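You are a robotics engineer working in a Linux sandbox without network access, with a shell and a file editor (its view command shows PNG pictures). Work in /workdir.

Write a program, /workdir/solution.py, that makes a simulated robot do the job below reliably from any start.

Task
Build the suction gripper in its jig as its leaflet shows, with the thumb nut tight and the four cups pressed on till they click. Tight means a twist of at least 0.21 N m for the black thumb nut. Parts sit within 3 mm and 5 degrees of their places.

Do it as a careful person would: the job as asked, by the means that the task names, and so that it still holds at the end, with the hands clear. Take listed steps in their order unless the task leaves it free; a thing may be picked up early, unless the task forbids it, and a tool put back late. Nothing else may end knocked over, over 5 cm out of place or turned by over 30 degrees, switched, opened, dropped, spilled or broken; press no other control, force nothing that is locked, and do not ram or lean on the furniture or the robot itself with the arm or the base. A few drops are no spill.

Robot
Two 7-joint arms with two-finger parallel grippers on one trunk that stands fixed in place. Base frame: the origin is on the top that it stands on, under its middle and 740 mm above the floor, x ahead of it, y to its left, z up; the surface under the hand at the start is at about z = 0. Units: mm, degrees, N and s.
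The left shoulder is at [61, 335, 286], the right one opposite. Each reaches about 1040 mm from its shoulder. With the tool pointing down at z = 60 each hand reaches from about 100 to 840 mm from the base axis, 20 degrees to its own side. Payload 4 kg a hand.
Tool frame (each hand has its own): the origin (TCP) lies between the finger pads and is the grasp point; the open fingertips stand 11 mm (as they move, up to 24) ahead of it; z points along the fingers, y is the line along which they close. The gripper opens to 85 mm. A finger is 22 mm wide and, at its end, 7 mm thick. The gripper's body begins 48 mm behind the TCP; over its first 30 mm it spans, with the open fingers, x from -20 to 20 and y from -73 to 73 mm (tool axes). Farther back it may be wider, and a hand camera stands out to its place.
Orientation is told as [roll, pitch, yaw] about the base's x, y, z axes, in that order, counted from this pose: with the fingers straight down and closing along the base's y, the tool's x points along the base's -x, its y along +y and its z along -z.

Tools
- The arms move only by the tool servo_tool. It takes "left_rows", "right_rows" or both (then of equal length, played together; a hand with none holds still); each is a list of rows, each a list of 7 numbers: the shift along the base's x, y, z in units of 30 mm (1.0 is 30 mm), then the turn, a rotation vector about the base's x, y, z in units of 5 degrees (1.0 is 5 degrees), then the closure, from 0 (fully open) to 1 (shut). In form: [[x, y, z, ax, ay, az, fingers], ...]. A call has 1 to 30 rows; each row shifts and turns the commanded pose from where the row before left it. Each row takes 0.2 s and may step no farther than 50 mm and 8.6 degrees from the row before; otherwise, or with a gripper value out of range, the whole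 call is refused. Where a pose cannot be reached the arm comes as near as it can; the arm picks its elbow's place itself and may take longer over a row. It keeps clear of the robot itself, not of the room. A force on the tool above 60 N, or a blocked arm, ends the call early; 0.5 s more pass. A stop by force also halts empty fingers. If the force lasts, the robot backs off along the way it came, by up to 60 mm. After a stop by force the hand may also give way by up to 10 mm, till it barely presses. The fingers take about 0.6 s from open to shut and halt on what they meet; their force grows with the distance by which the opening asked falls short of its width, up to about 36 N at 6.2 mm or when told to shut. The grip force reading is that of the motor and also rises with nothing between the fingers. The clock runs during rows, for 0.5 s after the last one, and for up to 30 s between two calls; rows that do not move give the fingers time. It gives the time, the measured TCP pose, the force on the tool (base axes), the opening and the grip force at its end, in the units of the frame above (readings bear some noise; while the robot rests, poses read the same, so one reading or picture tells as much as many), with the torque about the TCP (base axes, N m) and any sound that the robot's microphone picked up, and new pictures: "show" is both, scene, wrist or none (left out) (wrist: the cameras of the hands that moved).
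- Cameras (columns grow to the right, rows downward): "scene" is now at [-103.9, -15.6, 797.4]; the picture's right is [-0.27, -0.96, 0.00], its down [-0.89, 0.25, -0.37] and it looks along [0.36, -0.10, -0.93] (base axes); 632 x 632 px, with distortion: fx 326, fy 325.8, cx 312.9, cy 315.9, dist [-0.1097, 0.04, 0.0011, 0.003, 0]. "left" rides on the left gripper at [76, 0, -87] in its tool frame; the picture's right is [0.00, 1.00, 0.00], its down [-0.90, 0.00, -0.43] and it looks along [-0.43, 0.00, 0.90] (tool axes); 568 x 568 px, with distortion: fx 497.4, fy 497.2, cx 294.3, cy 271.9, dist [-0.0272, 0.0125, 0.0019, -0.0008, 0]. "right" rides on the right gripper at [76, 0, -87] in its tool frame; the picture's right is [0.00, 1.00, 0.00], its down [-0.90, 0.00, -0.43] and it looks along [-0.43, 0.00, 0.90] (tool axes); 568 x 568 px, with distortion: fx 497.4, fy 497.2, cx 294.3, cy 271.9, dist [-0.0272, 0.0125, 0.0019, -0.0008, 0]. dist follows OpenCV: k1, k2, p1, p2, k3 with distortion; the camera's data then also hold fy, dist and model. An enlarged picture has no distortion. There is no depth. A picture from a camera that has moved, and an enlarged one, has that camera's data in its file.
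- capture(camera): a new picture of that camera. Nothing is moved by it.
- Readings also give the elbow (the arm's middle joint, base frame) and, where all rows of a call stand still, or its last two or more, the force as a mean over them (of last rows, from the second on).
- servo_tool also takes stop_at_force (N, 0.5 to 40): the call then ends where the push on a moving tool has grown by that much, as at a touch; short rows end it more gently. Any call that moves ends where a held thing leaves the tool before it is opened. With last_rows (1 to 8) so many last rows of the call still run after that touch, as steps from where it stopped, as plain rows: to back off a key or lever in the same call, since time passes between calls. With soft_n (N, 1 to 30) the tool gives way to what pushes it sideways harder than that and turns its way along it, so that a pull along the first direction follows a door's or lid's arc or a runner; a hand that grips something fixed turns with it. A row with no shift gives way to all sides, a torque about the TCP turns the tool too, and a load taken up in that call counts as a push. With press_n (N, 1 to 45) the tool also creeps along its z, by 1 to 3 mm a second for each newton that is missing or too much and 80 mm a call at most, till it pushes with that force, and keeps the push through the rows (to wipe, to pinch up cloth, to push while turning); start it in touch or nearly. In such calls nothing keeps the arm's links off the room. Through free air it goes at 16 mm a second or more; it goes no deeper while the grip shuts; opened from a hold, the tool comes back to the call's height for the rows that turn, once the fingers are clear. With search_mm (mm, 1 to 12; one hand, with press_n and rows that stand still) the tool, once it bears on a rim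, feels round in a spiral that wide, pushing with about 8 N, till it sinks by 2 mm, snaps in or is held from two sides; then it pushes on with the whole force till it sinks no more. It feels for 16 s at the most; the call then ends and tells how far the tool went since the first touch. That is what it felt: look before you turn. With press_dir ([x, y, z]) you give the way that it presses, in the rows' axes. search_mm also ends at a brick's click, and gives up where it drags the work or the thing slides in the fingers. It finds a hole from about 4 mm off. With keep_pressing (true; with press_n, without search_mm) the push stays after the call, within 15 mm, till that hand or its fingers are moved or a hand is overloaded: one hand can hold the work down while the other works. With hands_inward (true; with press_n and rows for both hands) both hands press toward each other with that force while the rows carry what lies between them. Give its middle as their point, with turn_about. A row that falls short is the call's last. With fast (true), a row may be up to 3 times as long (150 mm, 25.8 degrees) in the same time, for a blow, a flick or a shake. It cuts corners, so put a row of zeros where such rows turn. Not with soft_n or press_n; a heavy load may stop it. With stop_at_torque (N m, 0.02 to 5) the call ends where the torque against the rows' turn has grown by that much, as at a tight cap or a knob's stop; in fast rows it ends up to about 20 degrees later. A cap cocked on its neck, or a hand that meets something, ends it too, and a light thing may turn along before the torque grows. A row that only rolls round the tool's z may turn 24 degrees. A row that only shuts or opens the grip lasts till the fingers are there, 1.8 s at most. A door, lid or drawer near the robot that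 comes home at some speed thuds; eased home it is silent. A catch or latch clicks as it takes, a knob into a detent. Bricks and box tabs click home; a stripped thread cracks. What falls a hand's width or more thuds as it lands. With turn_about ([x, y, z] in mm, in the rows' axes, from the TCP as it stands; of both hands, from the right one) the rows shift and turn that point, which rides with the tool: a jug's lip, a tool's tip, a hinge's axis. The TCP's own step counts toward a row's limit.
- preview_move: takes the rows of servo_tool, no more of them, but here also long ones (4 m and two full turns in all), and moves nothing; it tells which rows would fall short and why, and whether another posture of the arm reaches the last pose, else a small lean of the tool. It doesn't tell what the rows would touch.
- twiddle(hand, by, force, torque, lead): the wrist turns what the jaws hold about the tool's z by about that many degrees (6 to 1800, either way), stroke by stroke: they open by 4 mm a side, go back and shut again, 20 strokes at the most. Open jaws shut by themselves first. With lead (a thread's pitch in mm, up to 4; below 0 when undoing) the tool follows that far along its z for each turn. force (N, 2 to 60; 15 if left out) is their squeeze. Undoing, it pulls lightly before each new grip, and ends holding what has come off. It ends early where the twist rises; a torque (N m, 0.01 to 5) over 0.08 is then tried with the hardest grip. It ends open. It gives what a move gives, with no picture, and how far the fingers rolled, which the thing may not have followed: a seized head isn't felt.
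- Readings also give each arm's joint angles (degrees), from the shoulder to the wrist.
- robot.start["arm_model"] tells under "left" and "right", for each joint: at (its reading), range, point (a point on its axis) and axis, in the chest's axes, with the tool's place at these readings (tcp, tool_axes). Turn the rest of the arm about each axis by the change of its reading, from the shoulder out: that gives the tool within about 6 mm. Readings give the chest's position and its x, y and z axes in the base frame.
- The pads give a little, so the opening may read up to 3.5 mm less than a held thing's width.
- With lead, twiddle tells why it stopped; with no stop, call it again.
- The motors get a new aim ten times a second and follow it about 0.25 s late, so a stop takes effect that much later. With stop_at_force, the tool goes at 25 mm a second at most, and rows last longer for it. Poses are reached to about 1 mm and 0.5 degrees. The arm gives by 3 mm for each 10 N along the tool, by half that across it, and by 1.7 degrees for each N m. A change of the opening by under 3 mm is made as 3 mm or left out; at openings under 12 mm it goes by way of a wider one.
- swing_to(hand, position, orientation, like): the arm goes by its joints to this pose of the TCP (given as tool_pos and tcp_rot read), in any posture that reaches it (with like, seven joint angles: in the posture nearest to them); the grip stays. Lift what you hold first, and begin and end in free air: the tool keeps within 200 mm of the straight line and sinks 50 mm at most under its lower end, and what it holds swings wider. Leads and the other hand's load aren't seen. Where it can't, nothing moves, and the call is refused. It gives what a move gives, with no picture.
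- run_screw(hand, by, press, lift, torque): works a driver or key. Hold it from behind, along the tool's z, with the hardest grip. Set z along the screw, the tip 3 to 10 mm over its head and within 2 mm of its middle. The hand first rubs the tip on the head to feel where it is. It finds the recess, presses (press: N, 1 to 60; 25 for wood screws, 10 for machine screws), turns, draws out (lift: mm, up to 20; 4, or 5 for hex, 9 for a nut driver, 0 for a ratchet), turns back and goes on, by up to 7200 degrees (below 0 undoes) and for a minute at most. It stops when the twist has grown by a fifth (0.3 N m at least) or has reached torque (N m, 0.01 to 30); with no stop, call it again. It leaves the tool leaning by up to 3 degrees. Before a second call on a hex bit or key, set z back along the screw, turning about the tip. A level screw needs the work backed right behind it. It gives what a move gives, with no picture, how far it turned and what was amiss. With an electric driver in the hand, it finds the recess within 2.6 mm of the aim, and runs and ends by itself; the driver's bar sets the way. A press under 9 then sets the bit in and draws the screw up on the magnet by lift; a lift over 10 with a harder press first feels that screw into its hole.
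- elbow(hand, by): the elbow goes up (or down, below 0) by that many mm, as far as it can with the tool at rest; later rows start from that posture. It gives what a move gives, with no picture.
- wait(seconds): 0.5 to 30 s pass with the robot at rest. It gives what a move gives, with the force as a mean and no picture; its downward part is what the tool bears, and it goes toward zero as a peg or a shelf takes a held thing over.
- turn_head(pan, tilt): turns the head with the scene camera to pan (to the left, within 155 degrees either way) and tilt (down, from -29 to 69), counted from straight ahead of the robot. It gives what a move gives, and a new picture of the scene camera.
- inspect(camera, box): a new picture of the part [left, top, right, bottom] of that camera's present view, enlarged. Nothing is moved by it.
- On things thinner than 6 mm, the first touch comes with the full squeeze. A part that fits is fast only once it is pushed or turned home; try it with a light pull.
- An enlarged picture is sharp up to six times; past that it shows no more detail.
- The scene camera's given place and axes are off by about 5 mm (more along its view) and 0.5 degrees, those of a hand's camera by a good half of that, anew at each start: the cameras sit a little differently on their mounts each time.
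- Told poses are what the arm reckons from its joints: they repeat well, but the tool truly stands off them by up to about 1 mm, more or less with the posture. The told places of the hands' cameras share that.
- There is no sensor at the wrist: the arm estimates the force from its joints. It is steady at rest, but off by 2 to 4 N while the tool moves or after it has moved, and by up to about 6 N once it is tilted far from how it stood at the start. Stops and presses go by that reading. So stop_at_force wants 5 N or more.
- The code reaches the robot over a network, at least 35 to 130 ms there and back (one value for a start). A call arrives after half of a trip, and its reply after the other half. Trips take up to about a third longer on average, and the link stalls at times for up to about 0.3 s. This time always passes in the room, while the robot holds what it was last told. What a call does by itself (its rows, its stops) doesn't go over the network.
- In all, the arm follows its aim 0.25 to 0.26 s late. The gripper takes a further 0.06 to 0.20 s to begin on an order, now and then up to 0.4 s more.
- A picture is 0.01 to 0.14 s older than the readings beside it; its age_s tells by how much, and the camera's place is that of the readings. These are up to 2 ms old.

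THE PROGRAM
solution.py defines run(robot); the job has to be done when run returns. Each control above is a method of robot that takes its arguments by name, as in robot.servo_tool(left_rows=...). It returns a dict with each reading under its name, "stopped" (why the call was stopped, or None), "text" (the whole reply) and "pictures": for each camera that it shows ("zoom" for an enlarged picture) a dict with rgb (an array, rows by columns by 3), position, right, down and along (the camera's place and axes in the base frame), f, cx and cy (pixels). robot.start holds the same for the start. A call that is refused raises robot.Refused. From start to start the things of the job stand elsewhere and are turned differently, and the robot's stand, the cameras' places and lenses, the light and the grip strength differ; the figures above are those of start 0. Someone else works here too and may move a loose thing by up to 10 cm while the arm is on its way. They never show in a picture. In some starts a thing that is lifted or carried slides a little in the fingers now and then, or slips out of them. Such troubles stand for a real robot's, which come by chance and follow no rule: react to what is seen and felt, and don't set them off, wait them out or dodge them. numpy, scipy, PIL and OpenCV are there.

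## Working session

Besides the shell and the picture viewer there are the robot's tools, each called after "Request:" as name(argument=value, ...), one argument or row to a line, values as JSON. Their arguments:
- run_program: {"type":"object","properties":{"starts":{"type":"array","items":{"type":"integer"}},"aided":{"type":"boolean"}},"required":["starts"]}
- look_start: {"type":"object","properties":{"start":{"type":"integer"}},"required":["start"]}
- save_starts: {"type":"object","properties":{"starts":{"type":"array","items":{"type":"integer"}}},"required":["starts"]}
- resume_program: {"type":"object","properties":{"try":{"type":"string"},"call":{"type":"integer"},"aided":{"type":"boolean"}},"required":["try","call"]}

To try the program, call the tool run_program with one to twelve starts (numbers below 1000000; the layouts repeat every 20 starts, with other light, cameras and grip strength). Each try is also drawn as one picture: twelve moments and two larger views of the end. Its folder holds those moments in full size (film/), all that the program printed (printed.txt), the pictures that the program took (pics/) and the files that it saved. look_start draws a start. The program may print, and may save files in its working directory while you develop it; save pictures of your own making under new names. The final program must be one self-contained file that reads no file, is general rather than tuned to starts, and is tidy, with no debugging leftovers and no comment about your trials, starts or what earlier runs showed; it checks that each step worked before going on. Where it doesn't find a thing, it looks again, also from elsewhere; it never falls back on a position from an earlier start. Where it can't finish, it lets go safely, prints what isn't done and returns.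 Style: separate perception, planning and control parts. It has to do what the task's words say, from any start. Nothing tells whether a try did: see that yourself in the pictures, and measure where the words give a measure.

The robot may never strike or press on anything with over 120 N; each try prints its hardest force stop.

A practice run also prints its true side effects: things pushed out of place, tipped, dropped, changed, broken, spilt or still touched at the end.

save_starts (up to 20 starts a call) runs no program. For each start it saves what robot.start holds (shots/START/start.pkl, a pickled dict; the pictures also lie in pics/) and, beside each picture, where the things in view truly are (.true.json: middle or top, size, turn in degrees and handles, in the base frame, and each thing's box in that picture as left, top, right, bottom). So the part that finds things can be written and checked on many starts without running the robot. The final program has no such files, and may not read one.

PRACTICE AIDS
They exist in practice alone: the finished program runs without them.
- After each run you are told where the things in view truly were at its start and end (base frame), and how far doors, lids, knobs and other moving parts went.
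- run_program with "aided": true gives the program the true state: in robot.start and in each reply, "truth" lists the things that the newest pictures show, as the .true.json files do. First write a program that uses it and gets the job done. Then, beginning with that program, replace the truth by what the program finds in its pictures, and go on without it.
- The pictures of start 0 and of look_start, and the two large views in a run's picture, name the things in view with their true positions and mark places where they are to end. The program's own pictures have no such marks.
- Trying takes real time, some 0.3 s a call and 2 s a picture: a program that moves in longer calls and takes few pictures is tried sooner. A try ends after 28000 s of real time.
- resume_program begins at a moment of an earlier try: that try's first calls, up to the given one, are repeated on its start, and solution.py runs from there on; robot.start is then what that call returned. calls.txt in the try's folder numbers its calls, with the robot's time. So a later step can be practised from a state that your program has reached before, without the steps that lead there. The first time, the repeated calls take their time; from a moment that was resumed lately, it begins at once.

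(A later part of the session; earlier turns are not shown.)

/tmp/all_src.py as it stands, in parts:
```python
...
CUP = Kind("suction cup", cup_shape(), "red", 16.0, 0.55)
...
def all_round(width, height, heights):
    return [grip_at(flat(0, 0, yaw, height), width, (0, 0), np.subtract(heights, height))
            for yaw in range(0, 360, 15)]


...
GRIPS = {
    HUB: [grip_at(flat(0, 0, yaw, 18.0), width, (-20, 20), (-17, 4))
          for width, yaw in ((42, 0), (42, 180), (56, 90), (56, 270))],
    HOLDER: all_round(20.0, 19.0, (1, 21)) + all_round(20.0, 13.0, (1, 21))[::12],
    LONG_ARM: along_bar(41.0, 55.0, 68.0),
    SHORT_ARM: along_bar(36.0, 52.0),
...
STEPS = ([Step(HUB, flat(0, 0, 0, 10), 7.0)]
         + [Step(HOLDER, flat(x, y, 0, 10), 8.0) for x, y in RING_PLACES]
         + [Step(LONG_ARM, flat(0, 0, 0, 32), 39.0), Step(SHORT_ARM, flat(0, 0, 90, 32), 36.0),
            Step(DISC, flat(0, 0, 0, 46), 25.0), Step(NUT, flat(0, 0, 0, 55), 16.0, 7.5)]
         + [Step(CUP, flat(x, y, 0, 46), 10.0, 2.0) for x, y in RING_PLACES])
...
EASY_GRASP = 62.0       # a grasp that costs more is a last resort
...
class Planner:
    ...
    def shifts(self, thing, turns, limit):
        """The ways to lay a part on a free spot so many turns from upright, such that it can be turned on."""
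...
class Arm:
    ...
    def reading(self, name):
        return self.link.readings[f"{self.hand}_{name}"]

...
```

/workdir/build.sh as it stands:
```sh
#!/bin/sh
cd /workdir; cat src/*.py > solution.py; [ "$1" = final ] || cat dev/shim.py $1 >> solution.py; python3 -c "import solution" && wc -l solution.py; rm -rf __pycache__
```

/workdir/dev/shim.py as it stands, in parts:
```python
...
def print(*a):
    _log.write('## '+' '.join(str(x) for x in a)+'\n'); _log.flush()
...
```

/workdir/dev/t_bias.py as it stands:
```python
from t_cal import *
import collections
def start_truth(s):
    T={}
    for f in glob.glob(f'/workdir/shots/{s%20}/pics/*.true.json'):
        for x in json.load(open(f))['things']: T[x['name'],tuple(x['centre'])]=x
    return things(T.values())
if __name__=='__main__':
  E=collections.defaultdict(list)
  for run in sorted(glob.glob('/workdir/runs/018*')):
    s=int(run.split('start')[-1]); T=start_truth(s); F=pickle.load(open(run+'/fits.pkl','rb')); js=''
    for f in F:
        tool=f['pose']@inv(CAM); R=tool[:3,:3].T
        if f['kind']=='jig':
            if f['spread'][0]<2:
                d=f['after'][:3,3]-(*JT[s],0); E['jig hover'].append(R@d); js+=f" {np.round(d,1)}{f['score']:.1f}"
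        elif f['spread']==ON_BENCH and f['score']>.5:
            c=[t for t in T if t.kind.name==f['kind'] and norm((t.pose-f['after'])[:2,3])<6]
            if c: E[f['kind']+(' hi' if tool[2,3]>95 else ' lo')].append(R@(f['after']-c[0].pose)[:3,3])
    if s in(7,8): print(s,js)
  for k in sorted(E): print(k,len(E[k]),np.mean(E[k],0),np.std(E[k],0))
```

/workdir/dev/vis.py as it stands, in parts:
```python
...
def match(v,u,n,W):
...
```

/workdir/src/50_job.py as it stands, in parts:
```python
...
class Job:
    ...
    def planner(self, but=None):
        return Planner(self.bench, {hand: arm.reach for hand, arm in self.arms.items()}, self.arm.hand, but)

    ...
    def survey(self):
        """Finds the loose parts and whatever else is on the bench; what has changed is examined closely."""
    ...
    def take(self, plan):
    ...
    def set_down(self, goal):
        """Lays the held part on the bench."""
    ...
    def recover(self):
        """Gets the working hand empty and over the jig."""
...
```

```bash
cd /workdir; awk '/^25[2-9] |^26[0-4] /{p=1} /^265 /{exit} p' runs/029_start31/log.txt | cut -c1-420; grep -n "GUESS thumb" runs/029_start31/log.txt | head -5 | cut -c1-250; tail -5 runs/029_start31/log.txt | cut -c1-200
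```

```text
252 t461 inspect right
## HELD thumb nut s0.71 moved[0.1, 0.4, 0.0] [0.0, 0.0, 0.0] tilt 0.0
253 t464 servo_t n7 d[-95.6, 145.6, -0.0] r  p[318.4, -101.4, 115.9] r[0.1, 0.2, -164.9] F[0.2, -1.6, -0.9] w27.2 g41 j[-10, 121, 6, 37, -33] e676
254 t464 inspect right
## HELD thumb nut s0.79 moved[-0.4, 0.1, -0.0] [-0.0, 0.0, 0.0] tilt 0.3
255 t465 servo_t n4 d[0.5, 0.3, -11.0] r  p[318.9, -100.8, 105.3] r[0.6, 0.1, -164.9] F[-1.5, -0.3, -0.5] w27.2 g41 j[-9, 122, 7, 35, -34] e671
256 t465 inspect right
## HELD thumb nut s0.77 moved[-0.1, -0.1, -0.0] [-0.0, 0.0, 0.0] tilt 0.3
257 t467 servo_t n3 d[0.1, -0.1, -0.1] r  p[319.0, -100.8, 105.4] r[0.6, 0.1, -164.9] F[-1.7, -0.1, -0.7] w27.2 g41 j[-9, 122, 7, 35, -34] e671
## LINED jig [-0.1, 0.0, 0.0] s0.26
258 t469 servo_t n14 d[0.0, 0.0, -25.0] r {'stop_at_force': 7.0} p[319.8, -100.7, 96.6] r[0.6, 0.1, -164.9] F[-2.2, -0.9, -2.0] w27.2 g41 j[-9, 122, 8, 34, -34] e668 T[0.41, -0.64, -0.03] STOP=stopped in row 7 (right hand): the force on the tool changed by as much as was asked; the commanded pose now lies on the row's line, as far along as the tool got | 
## GAP 13.7
259 t487 servo_t n5 d[0.0, 0.0, 0.0] r {'press_n': 15.0, 'press_dir': [0.0, 0.0, -1.0], 'search_mm': 2.5} p[318.2, -100.0, 90.0] r[0.8, 0.5, -164.1] F[3.4, -8.0, 8.3] w27.2 g41 j[-8, 123, 8, 32, -34] e665 T[-0.05, -0.37, 0.09] STOP=None | the right tool went since the first touch: [-1.0, 0.9, -0.2]
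## SEARCH GAP [-1.0, 1.0, 7.1]
260 t488 servo_t n3 d[0.0, 0.0, 0.0] r  p[318.3, -100.1, 90.0] r[0.7, 0.5, -164.1] F[0.3, 0.0, -2.0] w38.0 g0 j[-8, 123, 8, 32, -34] e666
261 t490 servo_t n3 d[0.8, -1.6, 0.2] r  p[316.7, -99.4, 85.9] r[-0.5, -0.2, -164.6] F[-1.4, -0.6, -1.6] w38.0 g0 j[-9, 123, 7, 31, -33] e664
## thumb nut: the right arm didn't get to its aim: it fell short
262 t491 servo_t n5 d[0.0, 0.0, 34.1] r  p[316.1, -98.9, 120.4] r[-0.6, -0.2, -164.6] F[-0.2, -1.1, -1.9] w38.0 g0 j[-10, 121, 5, 38, -32] e677
263 t493 servo_t n4 d[2.3, -2.2, 70.0] r  p[319.0, -101.1, 190.8] r[-0.1, -0.2, -170.2] F[-1.3, -0.7, -1.6] w38.0 g0 j[-10, 114, 3, 52, -34] e694
264 t493 inspect right
## PLACE clamp disc 1 s0.64 d[0.3, 0.9, -0.4] tilt 0.2 
328:## GUESS thumb nut at [415.0, -245.0, 7.0] [(414, -247, 0, 1.33), (415, -244, 45, 1.18), (415, -245, 180, 1.16), (413, -245, 45, 1.1)] TRUE None cpu3
387:## GUESS thumb nut at [318.0, -101.0, 15.0] [(328, -163, 68, 0.72), (328, -164, 112, 0.7), (367, -101, 158, 0.66), (327, -37, 68, 0.64)] TRUE None cpu1
406:## GUESS thumb nut at [319.0, -57.0, 20.0] [(328, -33, 68, 0.76), (328, -34, 112, 0.72), (297, -119, 45, 0.65), (273, -89, 90, 0.63)] TRUE None cpu2
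427:## GUESS thumb nut at [319.0, -147.0, 20.0] [(321, -177, 22, 0.59), (324, -154, 180, 0.59), (359, -114, 68, 0.57), (325, -152, 135, 0.57)] TRUE None cpu3
449:## GUESS thumb nut at [589.0, -209.0, 7.0] [(581, -178, 90, 0.67), (544, -231, 90, 0.64), (603, -246, 90, 0.55), (599, -273, 90, 0.52)] TRUE None cpu3
4426 t8987 servo_t n3 d[0.0, 0.0, 0.0] l  p[479.9, 418.4, 164.9] r[0.2, -0.1, 140.3] F[-2.5, 0.2, -0.1] w84.8 g0 j[-1, 102, 0, 53, 51] e666
4427 t8991 servo_t n16 d[-160.8, -520.0, 25.4] l  p[318.5, -101.1, 190.3] r[0.0, 0.0, 69.5] F[-1.2, 1.6, -2.2] w84.8 g0 j[-24, 84, 15, 64, 39] e634
4428 t8992 servo_t n4 d[0.3, -0.2, -0.2] l  p[319.5, -101.7, 190.2] r[-0.4, -0.1, 81.5] F[0.6, 1.4, -0.8] w84.8 g0 j[-21, 85, 13, 64, 28] e636
4429 t8997 servo_t n20 d[10.6, 681.7, 180.7] l  p[329.6, 580.7, 369.8] r[-0.2, 0.2, 89.8] F[-2.2, 0.0, -0.5] w84.8 g0 j[23, 88, -3, 86, 137] e703
## cpu 2284
```

```bash
cd /workdir; grep twiddle runs/029_start27/log.txt | cut -c1-190; grep -o "heard: [a-z ]*" runs/029*/log.txt runs/026*/log.txt | sed 's/runs.//; s/.log.txt//' | awk -F: '{k=$1; a[k]=a[k] $3 ","} END{for(k in a) print k,a[k]}' | sort | cut -c1-170 | head -8; grep -h -o "heard.*" runs/029_start2[45]/log.txt | sort | uniq -c
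cat > solution.py <<'EOF'
def run(robot):
    h='left' if robot.start['left_tool_pos'][2]<150 else 'right'
    def go(az,c=1.0,n=1,show='wrist'):
        r=robot.servo_tool(**{h+'_rows':[[0,0,0,0,0,az/5,c]]*n+[[0,0,0,0,0,0,c]]*2},show=show)
        T={t['name']:t for t in r.get('truth',[])}
        y=lambda n:T[n]['yaw'] if n in T else None
        return (round(r[h+'_tcp_rot'][2]),r[h+'_torque'][2],y('black thumb nut'))+((r['heard'],) if r.get('heard') else ())
    print('shut',go(0,1.0,3))
    print('more',*[go(a) for a in [-3]*6])
    print('undo',*[go(a) for a in [3]*22])
EOF
cd dev; python3 rec.py 029_start24 262 283 287 295 338 342
```

```text
252 t523 twiddle l {'by': 1800, 'lead': 1.25, 'torque': 0.34} p[320.0, 49.3, 87.0] r[0.2, -0.4, -85.6] F[-0.5, 2.0, 0.4] w41.6 g0 j[-66, 115, 56, 56, 164] e567 T[-0.22, 0.14, 0.02] STOP=None
253 t594 twiddle l {'by': 1800, 'lead': 1.25, 'torque': 0.34} p[320.2, 51.2, 83.4] r[-0.2, 0.0, -85.4] F[-0.4, -0.2, 0.5] w41.6 g0 j[-68, 115, 58, 58, 163] e557 T[0.16, 0.15, -0.09] STOP=Non
254 t634 twiddle l {'by': 1800, 'lead': 1.25, 'torque': 0.34} p[320.5, 49.4, 82.6] r[0.0, 0.3, -20.7] F[0.6, 0.7, -0.1] w41.6 g0 j[-53, 115, 46, 47, 109] e602 T[0.07, 0.12, -0.07] STOP=the t
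255 t648 twiddle l {'by': 1800, 'lead': 1.25, 'torque': 0.34} p[320.6, 49.7, 82.8] r[-0.1, 0.0, 6.4] F[-0.1, -0.3, -1.1] w41.6 g0 j[-46, 115, 41, 43, 87] e618 T[0.18, 0.17, 0.01] STOP=the tw
256 t662 twiddle l {'by': 1800, 'lead': 1.25, 'torque': 0.34} p[320.6, 50.2, 83.2] r[-0.1, 0.3, 36.9] F[-0.4, 0.2, -1.0] w41.6 g0 j[-38, 116, 34, 40, 64] e630 T[0.05, 0.04, -0.08] STOP=the t
257 t675 twiddle l {'by': 1800, 'lead': 1.25, 'torque': 0.34} p[320.4, 50.2, 83.7] r[-0.1, 0.3, 65.3] F[-0.8, 0.8, -0.7] w41.6 g0 j[-31, 116, 27, 38, 42] e640 T[0.01, 0.1, -0.1] STOP=the twi
258 t688 twiddle l {'by': 1800, 'lead': 1.25, 'torque': 0.34} p[320.1, 49.7, 83.8] r[-0.2, 0.2, 35.9] F[-0.5, -0.3, 0.0] w41.6 g0 j[-39, 116, 34, 40, 64] e630 T[0.11, 0.19, -0.14] STOP=the t
026_start20  snap, snap, snap, snap,
026_start21  snap, snap, snap, snap,
026_start22  snap, snap, snap, snap,
026_start23  snap, snap, snap, snap,
026_start34  snap, snap, snap, snap,
026_start35  snap, snap, snap, snap,
029_start24  snap, snap, snap, snap,
029_start25  snap, snap, snap, snap,
      8 heard: snap
```

View /tmp/a.png

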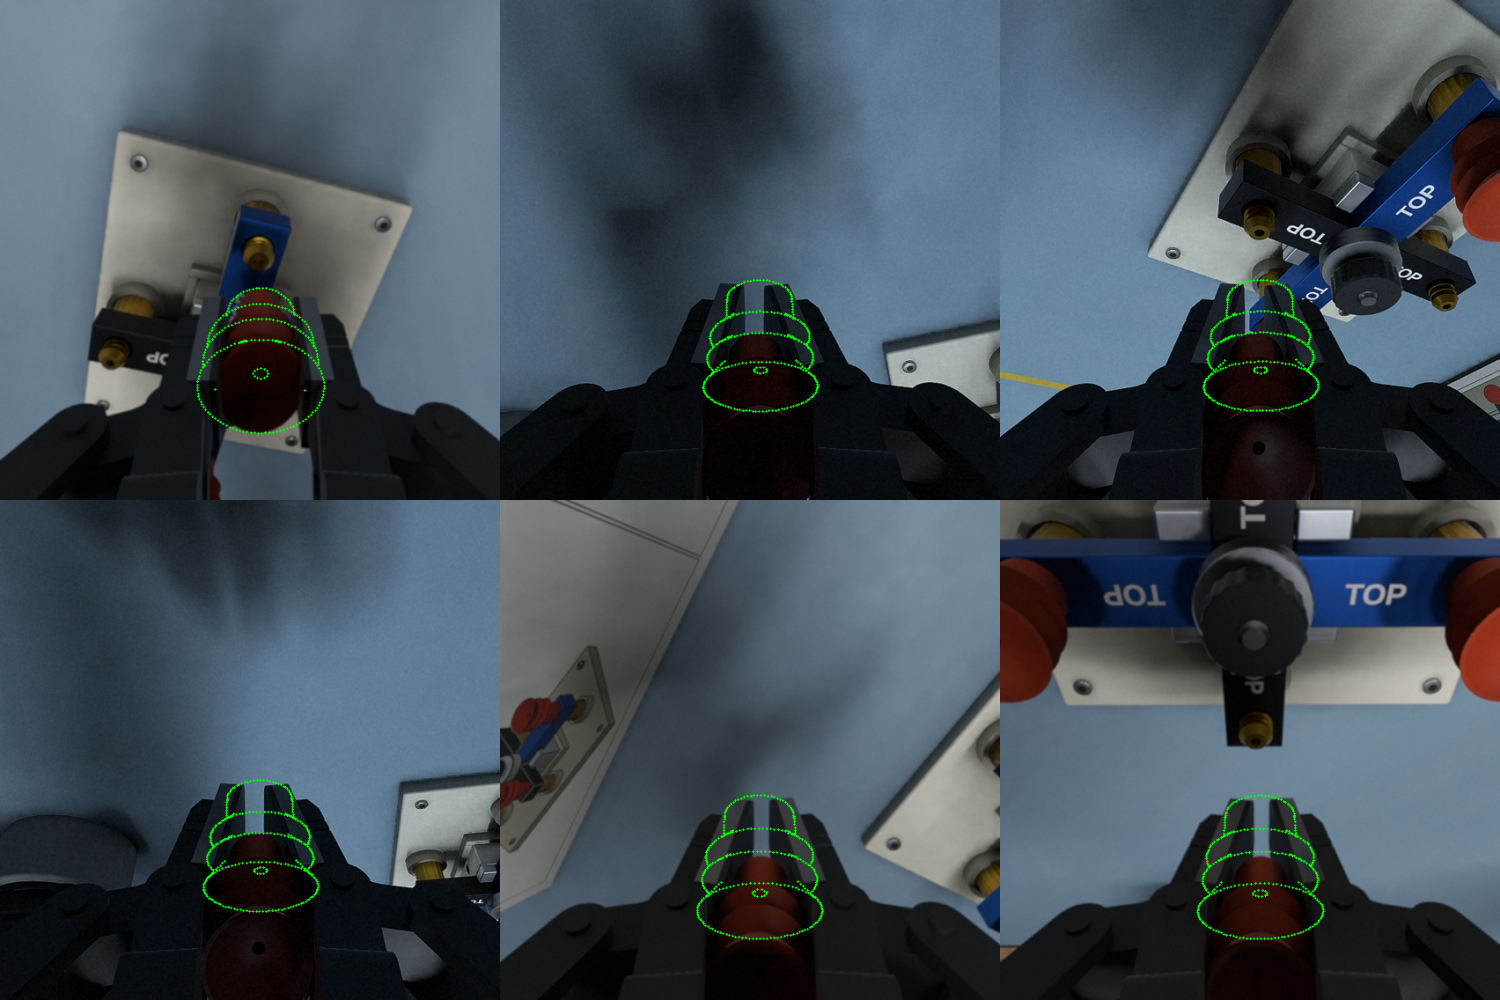

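```bash
cd /workdir; awk '/^255 /{p=1} /^302 /{p=0} /^334 /{p=1} /^356 /{exit} p' runs/029_start24/log.txt | sed -E 's/ j\[.*e[0-9]+//; s/STOP=stopped in row [0-9]+ \([a-z]+ hand\): /STOP /; s/servo_t //' | cut -c1-175 | grep -v inspect
```

```text
## AGAIN suction cup s0.83 moved[-0.0, 0.5, 0.0]
256 t696 n3 d[-0.0, 0.4, -2.0] l  p[224.5, -231.8, 57.5] r[-0.1, 0.0, 104.9] F[-0.3, -1.0, 0.7] w50.3 g0
257 t698 n9 d[0.0, 0.0, -28.0] l {'stop_at_force': 7.0} p[225.1, -230.9, 29.4] r[-0.1, 0.0, 104.9] F[-0.1, -1.0, -0.3] w50.3 g0
258 t700 n3 d[0.0, 0.0, 0.0] l  p[224.7, -231.3, 29.9] r[-0.1, 0.0, 104.9] F[0.0, -0.8, 1.4] w21.2 g29
259 t702 n8 d[0.0, 0.0, 88.5] l  p[224.9, -231.2, 118.3] r[-0.1, 0.0, 105.0] F[0.1, -1.3, -0.7] w21.2 g29
## HELD suction cup s0.66 moved[0.5, 0.5, 0.1] [0.0, 0.0, 0.0] tilt 0.0
261 t704 n6 d[94.7, 114.7, 0.0] l  p[319.4, -115.9, 119.0] r[-0.1, 0.0, 104.9] F[0.4, -1.0, 0.3] w21.2 g29
## HELD suction cup s0.57 moved[0.2, 0.0, -4.6] [-0.0, 1.7, 0.0] tilt 1.7
263 t706 n5 d[0.0, -0.3, -30.7] l  p[319.1, -116.3, 87.7] r[0.0, -1.5, 105.0] F[0.6, -0.6, 0.5] w30.4 g29
## HELD suction cup s0.52 moved[-0.4, -0.2, -0.1] [-0.0, -0.0, 0.0] tilt 0.2
265 t708 n3 d[0.7, -0.1, -0.1] l  p[320.5, -116.1, 87.5] r[0.0, -1.5, 105.0] F[0.0, -0.4, 0.4] w31.3 g29
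## LINED jig [0.7, 0.4, 0.0] s0.14
266 t710 n11 d[0.0, 0.0, -19.0] l {'stop_at_force': 7.0} p[320.0, -116.9, 72.7] r[0.0, -1.5, 104.9] F[0.8, -0.2, 1.9] w31.3 g29 T[-0.07, -0.01, 0.18] STOP the force on the too
## GAP 1.4
267 t714 n15 d[0.0, 0.0, -20.5] l {'stop_at_force': 25.0} p[320.8, -119.7, 62.2] r[-0.2, -1.0, 104.8] F[-1.9, 2.4, 19.5] w31.3 g28 T[-0.13, 0.08, 0.2] STOP=None | heard: snap
## GAP -9.1
268 t715 n4 d[0.0, 0.0, 10.0] l  p[320.4, -118.6, 62.0] r[-0.1, -1.2, 104.9] F[1.5, -2.4, 2.6] w31.3 g28
269 t717 n3 d[0.0, 0.0, 0.0] l  p[319.8, -116.7, 61.7] r[-0.1, -1.2, 104.9] F[0.4, 0.1, -0.8] w41.7 g0
270 t719 n7 d[0.0, 0.0, 69.5] l  p[320.2, -116.6, 130.6] r[-0.1, -1.2, 104.9] F[0.1, -0.4, -0.6] w41.7 g0
## TAKE suction cup [199.0, 146.0, 15.0] tilt 0 right open 18.0 touch 17 pitch 0 seat
271 t721 n5 d[-1.2, 65.6, 58.3] l  p[318.6, -51.1, 188.8] r[0.2, 0.3, 119.3] F[0.2, -1.2, -0.2] w41.7 g0
272 t725 n19 d[11.4, 630.9, 181.0] l  p[330.1, 579.4, 369.2] r[0.0, 0.2, 90.1] F[-0.1, -1.4, -0.4] w41.7 g0
273 t727 swing_t l {'like': [0, 87, 0, 86, 133]} p[330.4, 579.7, 370.6] r[0.0, 0.1, 90.1] F[-1.0, -0.6, -0.8] w41.7 g0
274 t731 n16 d[-12.0, 529.0, -181.1] r  p[317.7, -50.1, 189.8] r[0.0, 0.2, -7.8] F[0.1, -1.2, -0.8] w44.0 g0
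275 t734 n15 d[-119.3, 196.8, -70.6] r  p[198.2, 146.0, 120.3] r[0.0, -0.1, -105.1] F[-0.3, -1.8, -0.5] w50.0 g0
## AGAIN suction cup s0.84 moved[1.4, 1.2, 0.0]
277 t737 n7 d[1.6, 1.3, -60.3] r  p[199.9, 146.0, 59.6] r[0.0, -0.1, -105.1] F[-0.7, -0.8, 0.4] w50.0 g0
## AGAIN suction cup s0.78 moved[-0.1, 0.2, 0.0]
279 t738 n3 d[-0.0, 0.6, -2.1] r  p[200.3, 147.4, 57.5] r[0.0, -0.1, -105.1] F[-0.4, -1.7, 0.1] w50.0 g0
280 t740 n9 d[0.0, 0.0, -28.0] r {'stop_at_force': 7.0} p[200.0, 147.4, 29.2] r[0.0, -0.1, -105.1] F[0.1, -2.0, -0.2] w50.0 g0
281 t742 n3 d[0.0, 0.0, 0.0] r  p[200.0, 147.3, 30.8] r[0.2, 0.0, -105.1] F[0.2, -2.2, 2.1] w21.6 g27
282 t744 n8 d[0.0, 0.0, 89.5] r  p[200.1, 147.3, 119.2] r[-0.1, -0.2, -105.2] F[-0.8, -1.2, -0.3] w19.2 g24
## HELD suction cup s0.23 moved[-8.6, -0.1, 1.2] [0.0, 21.6, -0.0] tilt 21.4
284 t746 n1 d[0.0, 0.0, 0.0] r  p[200.1, 147.3, 119.1] r[-0.1, -0.2, -105.2] F[-0.9, -1.1, -0.3] w19.2 g25
285 t748 swing_t r {'like': [-6, 103, 15, 54, 15]} p[231.3, 55.2, 146.7] r[6.7, -6.8, -82.5] F[-0.7, -1.1, 0.3] w19.2 g24
286 t750 swing_t r {'like': [0, 110, 20, 55, 36]} p[261.8, -38.9, 115.9] r[0.2, -21.6, -60.5] F[-0.6, -0.8, 0.5] w19.2 g24
## HELD suction cup s0.16 moved[0.1, -0.1, 0.0] [0.0, -0.0, -0.0] tilt 0.0
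## suction cup: the suction cup isn't in the hand as it should be
288 t752 n3 d[0.0, 0.0, 0.0] r  p[261.8, -38.9, 115.6] r[0.2, -21.6, -60.1] F[-1.1, -1.1, 0.9] w19.6 g24
289 t754 n3 d[0.0, 0.0, -0.1] r  p[261.8, -38.9, 115.6] r[0.2, -21.6, -60.1] F[-1.1, -1.2, 0.9] w19.2 g24
290 t754 n1 d[0.0, 0.0, 0.0] r  p[261.8, -38.9, 115.6] r[0.2, -21.6, -60.1] F[-1.1, -1.2, 0.9] w19.6 g24
291 t756 swing_t r {'like': [-2, 100, 16, 63, 27]} p[240.9, 14.4, 136.3] r[2.3, -20.1, -70.2] F[-0.5, -2.9, 0.6] w19.2 g24
292 t757 swing_t r {'like': [-1, 88, 11, 72, 19]} p[219.8, 67.8, 144.9] r[2.5, -19.1, -80.8] F[-0.8, -1.7, 0.5] w19.2 g24
293 t758 swing_t r {'like': [-1, 74, 6, 80, 10]} p[198.9, 119.9, 135.9] r[1.3, -20.0, -90.5] F[0.0, -1.7, 0.8] w19.2 g24
294 t760 swing_t r {'like': [0, 59, 1, 88, 2]} p[177.0, 173.2, 115.7] r[0.4, -21.6, -100.2] F[-0.8, -3.2, 1.5] w19.2 g24
## HELD suction cup s0.20 moved[-0.1, -0.0, 0.0] [0.0, 0.0, -0.0] tilt 0.2
296 t762 n3 d[0.5, -0.5, 0.0] r  p[178.0, 171.8, 115.9] r[0.4, -21.6, -100.2] F[-1.4, -2.5, 1.3] w19.2 g24
297 t764 n7 d[-0.2, 0.5, -73.1] r  p[178.1, 172.8, 42.7] r[-0.1, -21.5, -100.0] F[-0.8, -1.2, 0.0] w19.2 g24
298 t767 n13 d[0.0, 0.0, -22.0] r {'stop_at_force': 7.0} p[178.1, 172.6, 26.0] r[-0.1, -21.5, -100.0] F[-1.1, -2.0, 2.1] w19.6 g24 T[0.23, -0.28, 0.06] STOP the force on the t
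299 t769 n3 d[0.0, 0.0, 0.0] r  p[178.1, 172.6, 25.9] r[-0.1, -21.6, -100.0] F[-1.3, -1.6, 1.2] w42.3 g0
300 t771 n9 d[0.0, 0.0, 94.0] r  p[177.9, 172.3, 120.0] r[-0.1, -21.5, -100.0] F[-0.3, -1.7, -0.1] w42.3 g0
301 t772 n3 d[0.0, 0.0, 0.0] r  p[177.9, 172.3, 119.8] r[-0.1, -21.6, -100.0] F[-0.3, -1.7, 0.0] w42.3 g0
334 t844 n3 d[-0.5, -0.2, -1.9] l  p[483.9, -0.3, 57.6] r[0.1, -0.1, 120.1] F[1.2, -1.6, -0.6] w49.6 g0
335 t846 n9 d[0.0, 0.0, -28.0] l {'stop_at_force': 7.0} p[484.2, -0.2, 29.0] r[0.1, -0.1, 120.2] F[0.0, -0.7, 0.5] w49.6 g0
336 t848 n3 d[0.0, 0.0, 0.0] l  p[484.4, -0.2, 30.0] r[0.0, 0.0, 120.1] F[0.6, -0.5, 2.5] w21.6 g29
337 t850 n8 d[0.0, 0.0, 88.6] l  p[484.0, -0.1, 118.0] r[0.1, -0.1, 120.1] F[1.7, -1.3, -1.5] w18.9 g24
## HELD suction cup s0.28 moved[-2.0, 0.5, -7.0] [0.0, 18.7, 0.0] tilt 18.6
339 t852 n1 d[0.0, 0.0, 0.0] l  p[484.1, -0.1, 117.9] r[0.1, -0.1, 120.1] F[1.7, -1.3, -1.6] w18.9 g24
340 t855 swing_t l {'like': [-5, 91, -5, 58, -12]} p[378.7, -26.0, 143.5] r[5.3, -5.1, 149.5] F[0.7, -0.1, -1.2] w18.9 g24
341 t857 swing_t l {'like': [0, 94, -17, 60, -41]} p[272.8, -50.8, 110.0] r[-0.1, -18.6, 179.9] F[0.6, -1.6, 0.5] w18.9 g24
## HELD suction cup s0.27 moved[-0.1, 0.1, -0.0] [-0.0, -0.0, 0.0] tilt 0.1
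## suction cup: the suction cup has slid too far in the hand
343 t859 n3 d[0.0, 0.0, 0.0] l  p[273.0, -50.7, 109.9] r[0.0, -18.6, 179.8] F[0.6, -1.7, 0.5] w18.9 g24
344 t860 n3 d[0.0, 0.0, -0.1] l  p[273.0, -50.7, 109.9] r[0.0, -18.6, 179.8] F[0.6, -1.7, 0.5] w18.9 g24
345 t861 n1 d[0.0, 0.0, 0.0] l  p[273.0, -50.7, 109.9] r[0.0, -18.6, 179.8] F[0.6, -1.7, 0.5] w18.9 g24
346 t863 swing_t l {'like': [-1, 104, -5, 60, -15]} p[324.2, 75.6, 138.6] r[0.8, -13.8, 158.7] F[0.6, -1.8, -1.0] w18.9 g24
347 t865 swing_t l {'like': [0, 106, 5, 59, 10]} p[374.4, 201.4, 110.1] r[-0.4, -18.7, 140.2] F[0.2, -1.6, 0.8] w18.9 g24
## HELD suction cup s0.27 moved[0.3, 0.2, 0.0] [0.0, -0.0, 0.0] tilt 0.4
349 t868 n3 d[-0.5, 0.4, -0.1] l  p[374.2, 201.6, 109.8] r[0.4, -18.7, 140.0] F[0.2, -1.2, 1.0] w18.9 g24
350 t870 n7 d[-0.1, 0.1, -72.9] l  p[373.1, 201.8, 36.9] r[0.4, -18.7, 140.0] F[-0.3, -1.8, 0.9] w18.9 g23
351 t872 n13 d[0.0, 0.0, -22.0] l {'stop_at_force': 7.0} p[373.5, 201.5, 25.6] r[0.4, -18.7, 140.0] F[0.3, -2.1, 1.4] w18.9 g23 T[-0.01, 0.01, 0.03] STOP the force on the tool
352 t874 n3 d[0.0, 0.0, 0.0] l  p[373.5, 201.5, 25.6] r[0.4, -18.7, 140.0] F[0.3, -2.2, 0.7] w42.0 g0
353 t876 n9 d[0.0, 0.0, 94.4] l  p[373.4, 202.0, 119.9] r[0.4, -18.7, 140.0] F[1.1, -2.2, -1.2] w42.0 g0
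354 t877 n3 d[0.0, 0.0, 0.0] l  p[373.3, 202.0, 119.8] r[0.4, -18.7, 140.0] F[1.1, -2.2, -1.3] w42.0 g0
355 t878 n1 d[0.0, 0.0, 0.0] l  p[373.3, 202.0, 119.8] r[0.4, -18.7, 140.0] F[1.1, -2.2, -1.2] w42.0 g0
```

Request:
resume_program(
  try="029_start27",
  call=258,
  aided=true,
)

```text
start 27: the program ran to its end; ended at 724 s after 29 calls; force stops 0; side effects: grip thumb nut is still touched; picture: runs/030_start27/film.png
truly, at the start (base frame, mm): gripper hub middle [173.0, 248.0, 31.0], turned 71.0 degrees; brass cup holder middle [430.0, 40.0, 23.0], turned 179.0 degrees; brass cup holder middle [304.0, -205.0, 23.0], turned 55.0 degrees; brass cup holder middle [189.0, -264.0, 23.0], turned -61.0 degrees; brass cup holder middle [494.0, -174.0, 23.0], turned 173.0 degrees; long blue arm middle [318.0, 216.0, 7.0], turned -19.0 degrees; short black arm middle [453.0, 179.0, 7.0], turned -108.0 degrees; clamp disc middle [207.0, 116.0, 5.0], turned 15.0 degrees; black thumb nut middle [168.0, -35.0, 7.0], turned -64.0 degrees; red suction cup middle [515.0, -123.0, 15.0], turned -151.0 degrees; red suction cup middle [465.0, -236.0, 15.0], turned 17.0 degrees; red suction cup middle [88.0, 48.0, 15.0], turned 125.0 degrees; red suction cup middle [408.0, -123.0, 15.0], turned -171.0 degrees; gripper leaflet middle [626.0, 164.0, 133.0], turned -91.0 degrees; black top cover middle [405.0, -320.0, 9.0], turned 180.0 degrees; orange lens middle [395.0, -420.0, 26.0], turned 180.0 degrees
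truly, at the end (base frame, mm): gripper hub middle [320.0, 50.0, 41.0], turned 91.0 degrees; brass cup holder middle [320.0, -16.0, 33.0], turned 163.0 degrees; brass cup holder middle [320.0, 116.0, 33.0], turned 85.0 degrees; brass cup holder middle [370.0, 50.0, 33.0], turned -16.0 degrees; brass cup holder middle [270.0, 49.0, 33.0], turned -142.0 degrees; long blue arm middle [320.0, 50.0, 39.0], turned 91.0 degrees; short black arm middle [320.0, 50.0, 39.0], turned -179.0 degrees; clamp disc middle [320.0, 50.0, 51.0], turned 1.0 degrees; black thumb nut middle [320.0, 50.0, 62.0], turned -24.0 degrees; red suction cup middle [515.0, -123.0, 15.0], turned -151.0 degrees; red suction cup middle [465.0, -236.0, 15.0], turned 17.0 degrees; red suction cup middle [88.0, 48.0, 15.0], turned 125.0 degrees; red suction cup middle [408.0, -123.0, 15.0], turned -171.0 degrees; gripper leaflet middle [626.0, 164.0, 133.0], turned -91.0 degrees; red light insert middle [445.0, -510.0, 16.0], turned 180.0 degrees; orange lens middle [395.0, -420.0, 26.0], turned 180.0 degrees
shut (36, -0.16, -63.0)
more (34, 0.11, -65.0) (30, 0.14, -65.0) (27, 0.22, -65.0) (25, 0.21, -66.0) (21, 0.15, -66.0) (18, 0.07, -66.0)
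undo (20, -0.26, -64.0) (24, -0.26, -64.0) (27, -0.25, -63.0) (30, -0.21, -63.0) (33, -0.19, -63.0) (36, -0.21, -63.0) (39, -0.16, -63.0) (42, -0.27, -63.0) (44, -0.35, -62.0) (47, -0.31, -60.0) (51, -0.3, -57.0) (53, -0.29, -54.0) (57, -0.28, -51.0) (60, -0.26, -48.0) (63, -0.19, -45.0) (66, -0.19, -41.0) (69, -0.18, -39.0) (72, -0.16, -35.0) (75, -0.14, -33.0) (78, -0.13, -30.0) (81, -0.14, -27.0) (84, -0.08, -24.0)
```

```bash
cd /workdir; cat > dev/xcup.py <<'EOF'


# cups gripped at several depths
def _build(self):
    b=self.bench; self.recover(); self.survey()
    for h in (14.,20.,14.,17.,23.):
        GRIPS[CUP]=all_round(32.0,h,(13,29))
        for c in [t for t in b.loose if t.kind is CUP][:3]:
            try:
                plan=next(self.planner(c).shifts(c,0,EASY_GRASP))
                print('DEPTH',h)
                self.take(plan); w=self.arm.width; g=self.arm.reading('grip_force')
                self.set_down(plan.goal); print('WIDTH',w,g)
            except Trouble as e:
                print('TROUBLE',e,self.arm.width); self.recover(); self.survey()
    b.done=list(STEPS)
Job.build=_build
EOF
./build.sh dev/xcup.py
```

```text
2226 solution.py
```

Request:
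run_program(
  starts=[24],
  aided=true,
)

```text
start 24: the program ran to its end; ended at 549 s after 305 calls; force stops 0; side effects: none; picture: runs/031_start24/film.png
truly, at the start (base frame, mm): gripper hub middle [481.0, 130.0, 31.0], turned -57.0 degrees; brass cup holder middle [291.0, -274.0, 23.0], turned -133.0 degrees; brass cup holder middle [301.0, -342.0, 23.0], turned -113.0 degrees; brass cup holder middle [336.0, -231.0, 23.0], turned 74.0 degrees; brass cup holder middle [454.0, -249.0, 23.0], turned -92.0 degrees; long blue arm middle [273.0, 154.0, 7.0], turned -78.0 degrees; short black arm middle [389.0, 185.0, 7.0], turned 98.0 degrees; clamp disc middle [487.0, -153.0, 5.0], turned -24.0 degrees; black thumb nut middle [116.0, -253.0, 7.0], turned 153.0 degrees; red suction cup middle [201.0, 149.0, 15.0], turned 108.0 degrees; red suction cup middle [158.0, -20.0, 15.0], turned 174.0 degrees; red suction cup middle [485.0, 0.0, 15.0], turned 78.0 degrees; red suction cup middle [225.0, -231.0, 15.0], turned 71.0 degrees; gripper leaflet middle [634.0, -50.0, 133.0], turned -90.0 degrees; black top cover middle [405.0, -420.0, 9.0], turned 180.0 degrees; green light insert middle [305.0, -440.0, 16.0], turned 180.0 degrees
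truly, at the end (base frame, mm): gripper hub middle [481.0, 130.0, 31.0], turned -57.0 degrees; brass cup holder middle [291.0, -274.0, 23.0], turned -133.0 degrees; brass cup holder middle [301.0, -342.0, 23.0], turned -113.0 degrees; brass cup holder middle [336.0, -231.0, 23.0], turned 74.0 degrees; brass cup holder middle [454.0, -249.0, 23.0], turned -92.0 degrees; long blue arm middle [273.0, 154.0, 7.0], turned -78.0 degrees; short black arm middle [389.0, 185.0, 7.0], turned 98.0 degrees; clamp disc middle [487.0, -153.0, 5.0], turned -24.0 degrees; black thumb nut middle [116.0, -253.0, 7.0], turned 153.0 degrees; red suction cup middle [190.0, 175.0, 15.0], turned 83.0 degrees; red suction cup middle [161.0, -4.0, 15.0], turned -171.0 degrees; red suction cup middle [176.0, 100.0, 15.0], turned 128.0 degrees; red suction cup middle [160.0, -156.0, 15.0], turned 67.0 degrees; orange lens middle [395.0, -520.0, 26.0], turned 180.0 degrees; black terminal base middle [285.0, -530.0, 21.0], turned 180.0 degrees; red light insert middle [445.0, -610.0, 16.0], turned 180.0 degrees
```

```bash
cd /workdir; grep -E "^## (DEPTH|WIDTH|HELD|TROUBLE)|Traceback" runs/031*/log.txt | sed 's/## //; s/suction cup //; s/HELD //; s/, /,/g' | tr '\n' ' ' | sed 's/DEPTH/\n/g' | cut -c1-260
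```

```text
 14.0 s0.59 moved[0.1,-0.7,-0.0] [-0.0,-0.0,0.0] tilt 0.1 TRUE d[1.8,0.3,0.1] tilt 2 s0.23 moved[-2.2,-0.2,-6.9] [-0.1,10.3,-0.0] tilt 10.3 TRUE d[4.7,0.9,-25.5] tilt 4 WIDTH 21.2 28.0 
 14.0 s0.64 moved[-0.0,0.1,0.1] [0.0,0.0,0.0] tilt 0.0 TRUE d[0.4,0.5,-0.2] tilt 1 s0.64 moved[-0.2,-0.3,0.1] [-0.0,-0.0,-0.0] tilt 0.3 TRUE d[0.3,0.3,-0.4] tilt 1 WIDTH 21.2 28.1 
 14.0 s0.57 moved[-0.3,-0.7,-0.0] [-0.0,-0.0,-0.0] tilt 0.4 TRUE d[1.3,0.8,-0.2] tilt 1 s0.59 moved[-0.3,-0.1,0.0] [-0.0,0.0,-0.0] tilt 0.2 TRUE d[1.2,0.5,-0.6] tilt 0 WIDTH 21.2 28.5 
 20.0 s0.58 moved[0.3,-0.3,0.1] [-0.0,-0.0,-0.0] tilt 0.0 TRUE d[1.2,0.4,0.2] tilt 0 s0.52 moved[-0.5,-0.8,-0.0] [-0.0,-0.0,-0.0] tilt 0.2 TRUE d[1.1,1.2,-0.2] tilt 0 WIDTH 21.6 28.5 
 20.0 s0.54 moved[-0.1,-0.7,-0.0] [-0.0,0.0,-0.0] tilt 0.1 TRUE d[1.0,0.1,-0.4] tilt 1 s0.56 moved[0.4,-0.2,0.1] [-0.0,-0.0,-0.0] tilt 0.1 TRUE d[1.0,1.3,-0.5] tilt 1 WIDTH 21.6 29.3 
 20.0 s0.68 moved[-0.4,-0.1,0.0] [0.0,-0.0,0.0] tilt 0.0 TRUE d[0.5,0.0,-0.7] tilt 1 s0.66 moved[-0.1,-0.0,0.0] [0.0,-0.0,0.0] tilt 0.0 TRUE d[0.6,-0.1,0.1] tilt 1 WIDTH 21.6 29.1 
 14.0 s0.54 moved[-0.4,-0.6,-0.0] [-0.0,0.0,-0.0] tilt 0.1 TRUE d[0.8,0.3,-0.6] tilt 1 s0.57 moved[-0.3,-0.1,0.0] [0.0,0.0,-0.0] tilt 0.3 TRUE d[1.0,0.1,-0.0] tilt 1 WIDTH 21.6 29.0 
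 14.0 s0.50 moved[-0.3,-0.9,-0.1] [-0.0,-0.0,-0.0] tilt 0.0 TRUE d[1.5,0.4,0.1] tilt 2 s0.52 moved[0.2,-0.4,-0.0] [0.0,-0.0,-0.1] tilt 0.0 TRUE d[1.1,0.6,0.2] tilt 2 WIDTH 21.2 28.2 
 14.0 s0.58 moved[-0.1,-0.6,-0.0] [0.0,-0.0,0.0] tilt 0.0 TRUE d[1.4,0.3,-0.5] tilt 1 s0.61 moved[-0.2,-0.0,0.0] [0.0,-0.0,0.0] tilt 0.0 TRUE d[1.6,0.4,-0.6] tilt 1 WIDTH 21.2 28.8 
 17.0 s0.65 moved[-0.2,0.1,0.0] [0.0,0.0,0.0] tilt 0.0 TRUE d[0.7,0.8,-0.5] tilt 1 s0.65 moved[0.2,0.1,0.1] [-0.0,-0.0,0.0] tilt 0.0 TRUE d[0.1,-0.3,-0.9] tilt 1 WIDTH 21.9 24.1 
 17.0 s0.53 moved[0.2,-0.9,0.0] [-0.0,-0.0,-0.0] tilt 0.0 TRUE d[1.5,0.6,-0.1] tilt 1 s0.53 moved[-0.3,0.2,0.0] [0.0,-0.0,0.0] tilt 0.1 TRUE d[1.8,0.1,-0.4] tilt 1 WIDTH 21.6 27.5 
 17.0 s0.44 moved[0.1,-0.8,-0.0] [-0.0,-0.0,-0.0] tilt 0.1 TRUE d[1.4,0.1,-0.5] tilt 2 s0.49 moved[-0.3,-0.2,-0.0] [-0.0,0.0,-0.0] tilt 0.0 TRUE d[0.9,0.2,0.1] tilt 2 WIDTH 21.6 28.5 
 23.0 s0.56 moved[-0.5,-0.5,-0.0] [-0.0,-0.0,0.0] tilt 0.0 TRUE d[1.7,0.6,0.1] tilt 1 s0.56 moved[0.3,-0.4,0.0] [-0.0,0.0,-0.0] tilt 0.0 TRUE d[1.9,0.7,-0.1] tilt 1 WIDTH 21.6 29.2 
 23.0 s0.65 moved[-0.2,-0.1,0.0] [0.0,-0.0,0.0] tilt 0.0 TRUE d[0.4,-0.2,0.1] tilt 0 s0.65 moved[0.0,-0.1,0.1] [0.0,-0.0,0.0] tilt 0.0 TRUE d[0.5,-0.1,-0.1] tilt 0 WIDTH 21.6 28.9 
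 23.0 s0.52 moved[0.3,-0.3,0.0] [0.0,0.0,0.0] tilt 0.0 TRUE d[1.4,0.3,0.2] tilt 1 s0.52 moved[0.1,-0.2,0.0] [0.0,-0.0,0.0] tilt 0.1 TRUE d[1.7,0.3,-0.2] tilt 1 WIDTH 21.6 29.0 
```

```bash
cd /workdir; cat runs/02[1-9]*/log.txt runs/031*/log.txt 2>/dev/null| grep "## HELD" | python3 -c "
import sys,re,collections,numpy as np
D=collections.defaultdict(list)
for l in sys.stdin:
    m=re.match(r'## HELD (.*) s(-?[\d.]+) ',l); D[m[1]].append(float(m[2]))
for k,v in D.items(): print(k,len(v),np.sort(v)[:14].tolist(),np.median(v))
"; cat runs/02[1-9]*/log.txt | grep "## LINED" | sed -E 's/.* s//' | sort -n | awk '{a[NR]=$1} END{print a[1],a[int(NR*.05)],a[int(NR*.25)],a[int(NR*.5)],NR}'; grep -H "## HELD" runs/02[1-9]*/log.txt | grep -E " s0\.([0-2]|3[0-5])" | grep -v 029_start24 | cut -c6-170 | head -20
```

```text
hub 86 [0.58, 0.58, 0.58, 0.59, 0.6, 0.61, 0.62, 0.62, 0.63, 0.63, 0.63, 0.65, 0.65, 0.65] 0.71
cup holder 367 [0.61, 0.63, 0.64, 0.64, 0.65, 0.65, 0.65, 0.65, 0.65, 0.66, 0.66, 0.66, 0.66, 0.67] 0.75
long blue arm 90 [0.7, 0.71, 0.72, 0.73, 0.73, 0.74, 0.74, 0.74, 0.74, 0.74, 0.75, 0.76, 0.76, 0.76] 0.81
short black arm 91 [0.75, 0.75, 0.76, 0.76, 0.76, 0.76, 0.77, 0.77, 0.77, 0.78, 0.78, 0.79, 0.79, 0.79] 0.84
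suction cup 325 [0.16, 0.2, 0.23, 0.23, 0.27, 0.27, 0.28, 0.44, 0.44, 0.45, 0.45, 0.46, 0.46, 0.48] 0.63
thumb nut 77 [0.52, 0.57, 0.57, 0.58, 0.58, 0.6, 0.6, 0.61, 0.61, 0.61, 0.62, 0.64, 0.64, 0.65] 0.74
clamp disc 72 [0.53, 0.6, 0.61, 0.62, 0.62, 0.63, 0.63, 0.63, 0.63, 0.63, 0.64, 0.64, 0.66, 0.66] 0.7
0.03 0.07 0.14 0.21 310
```

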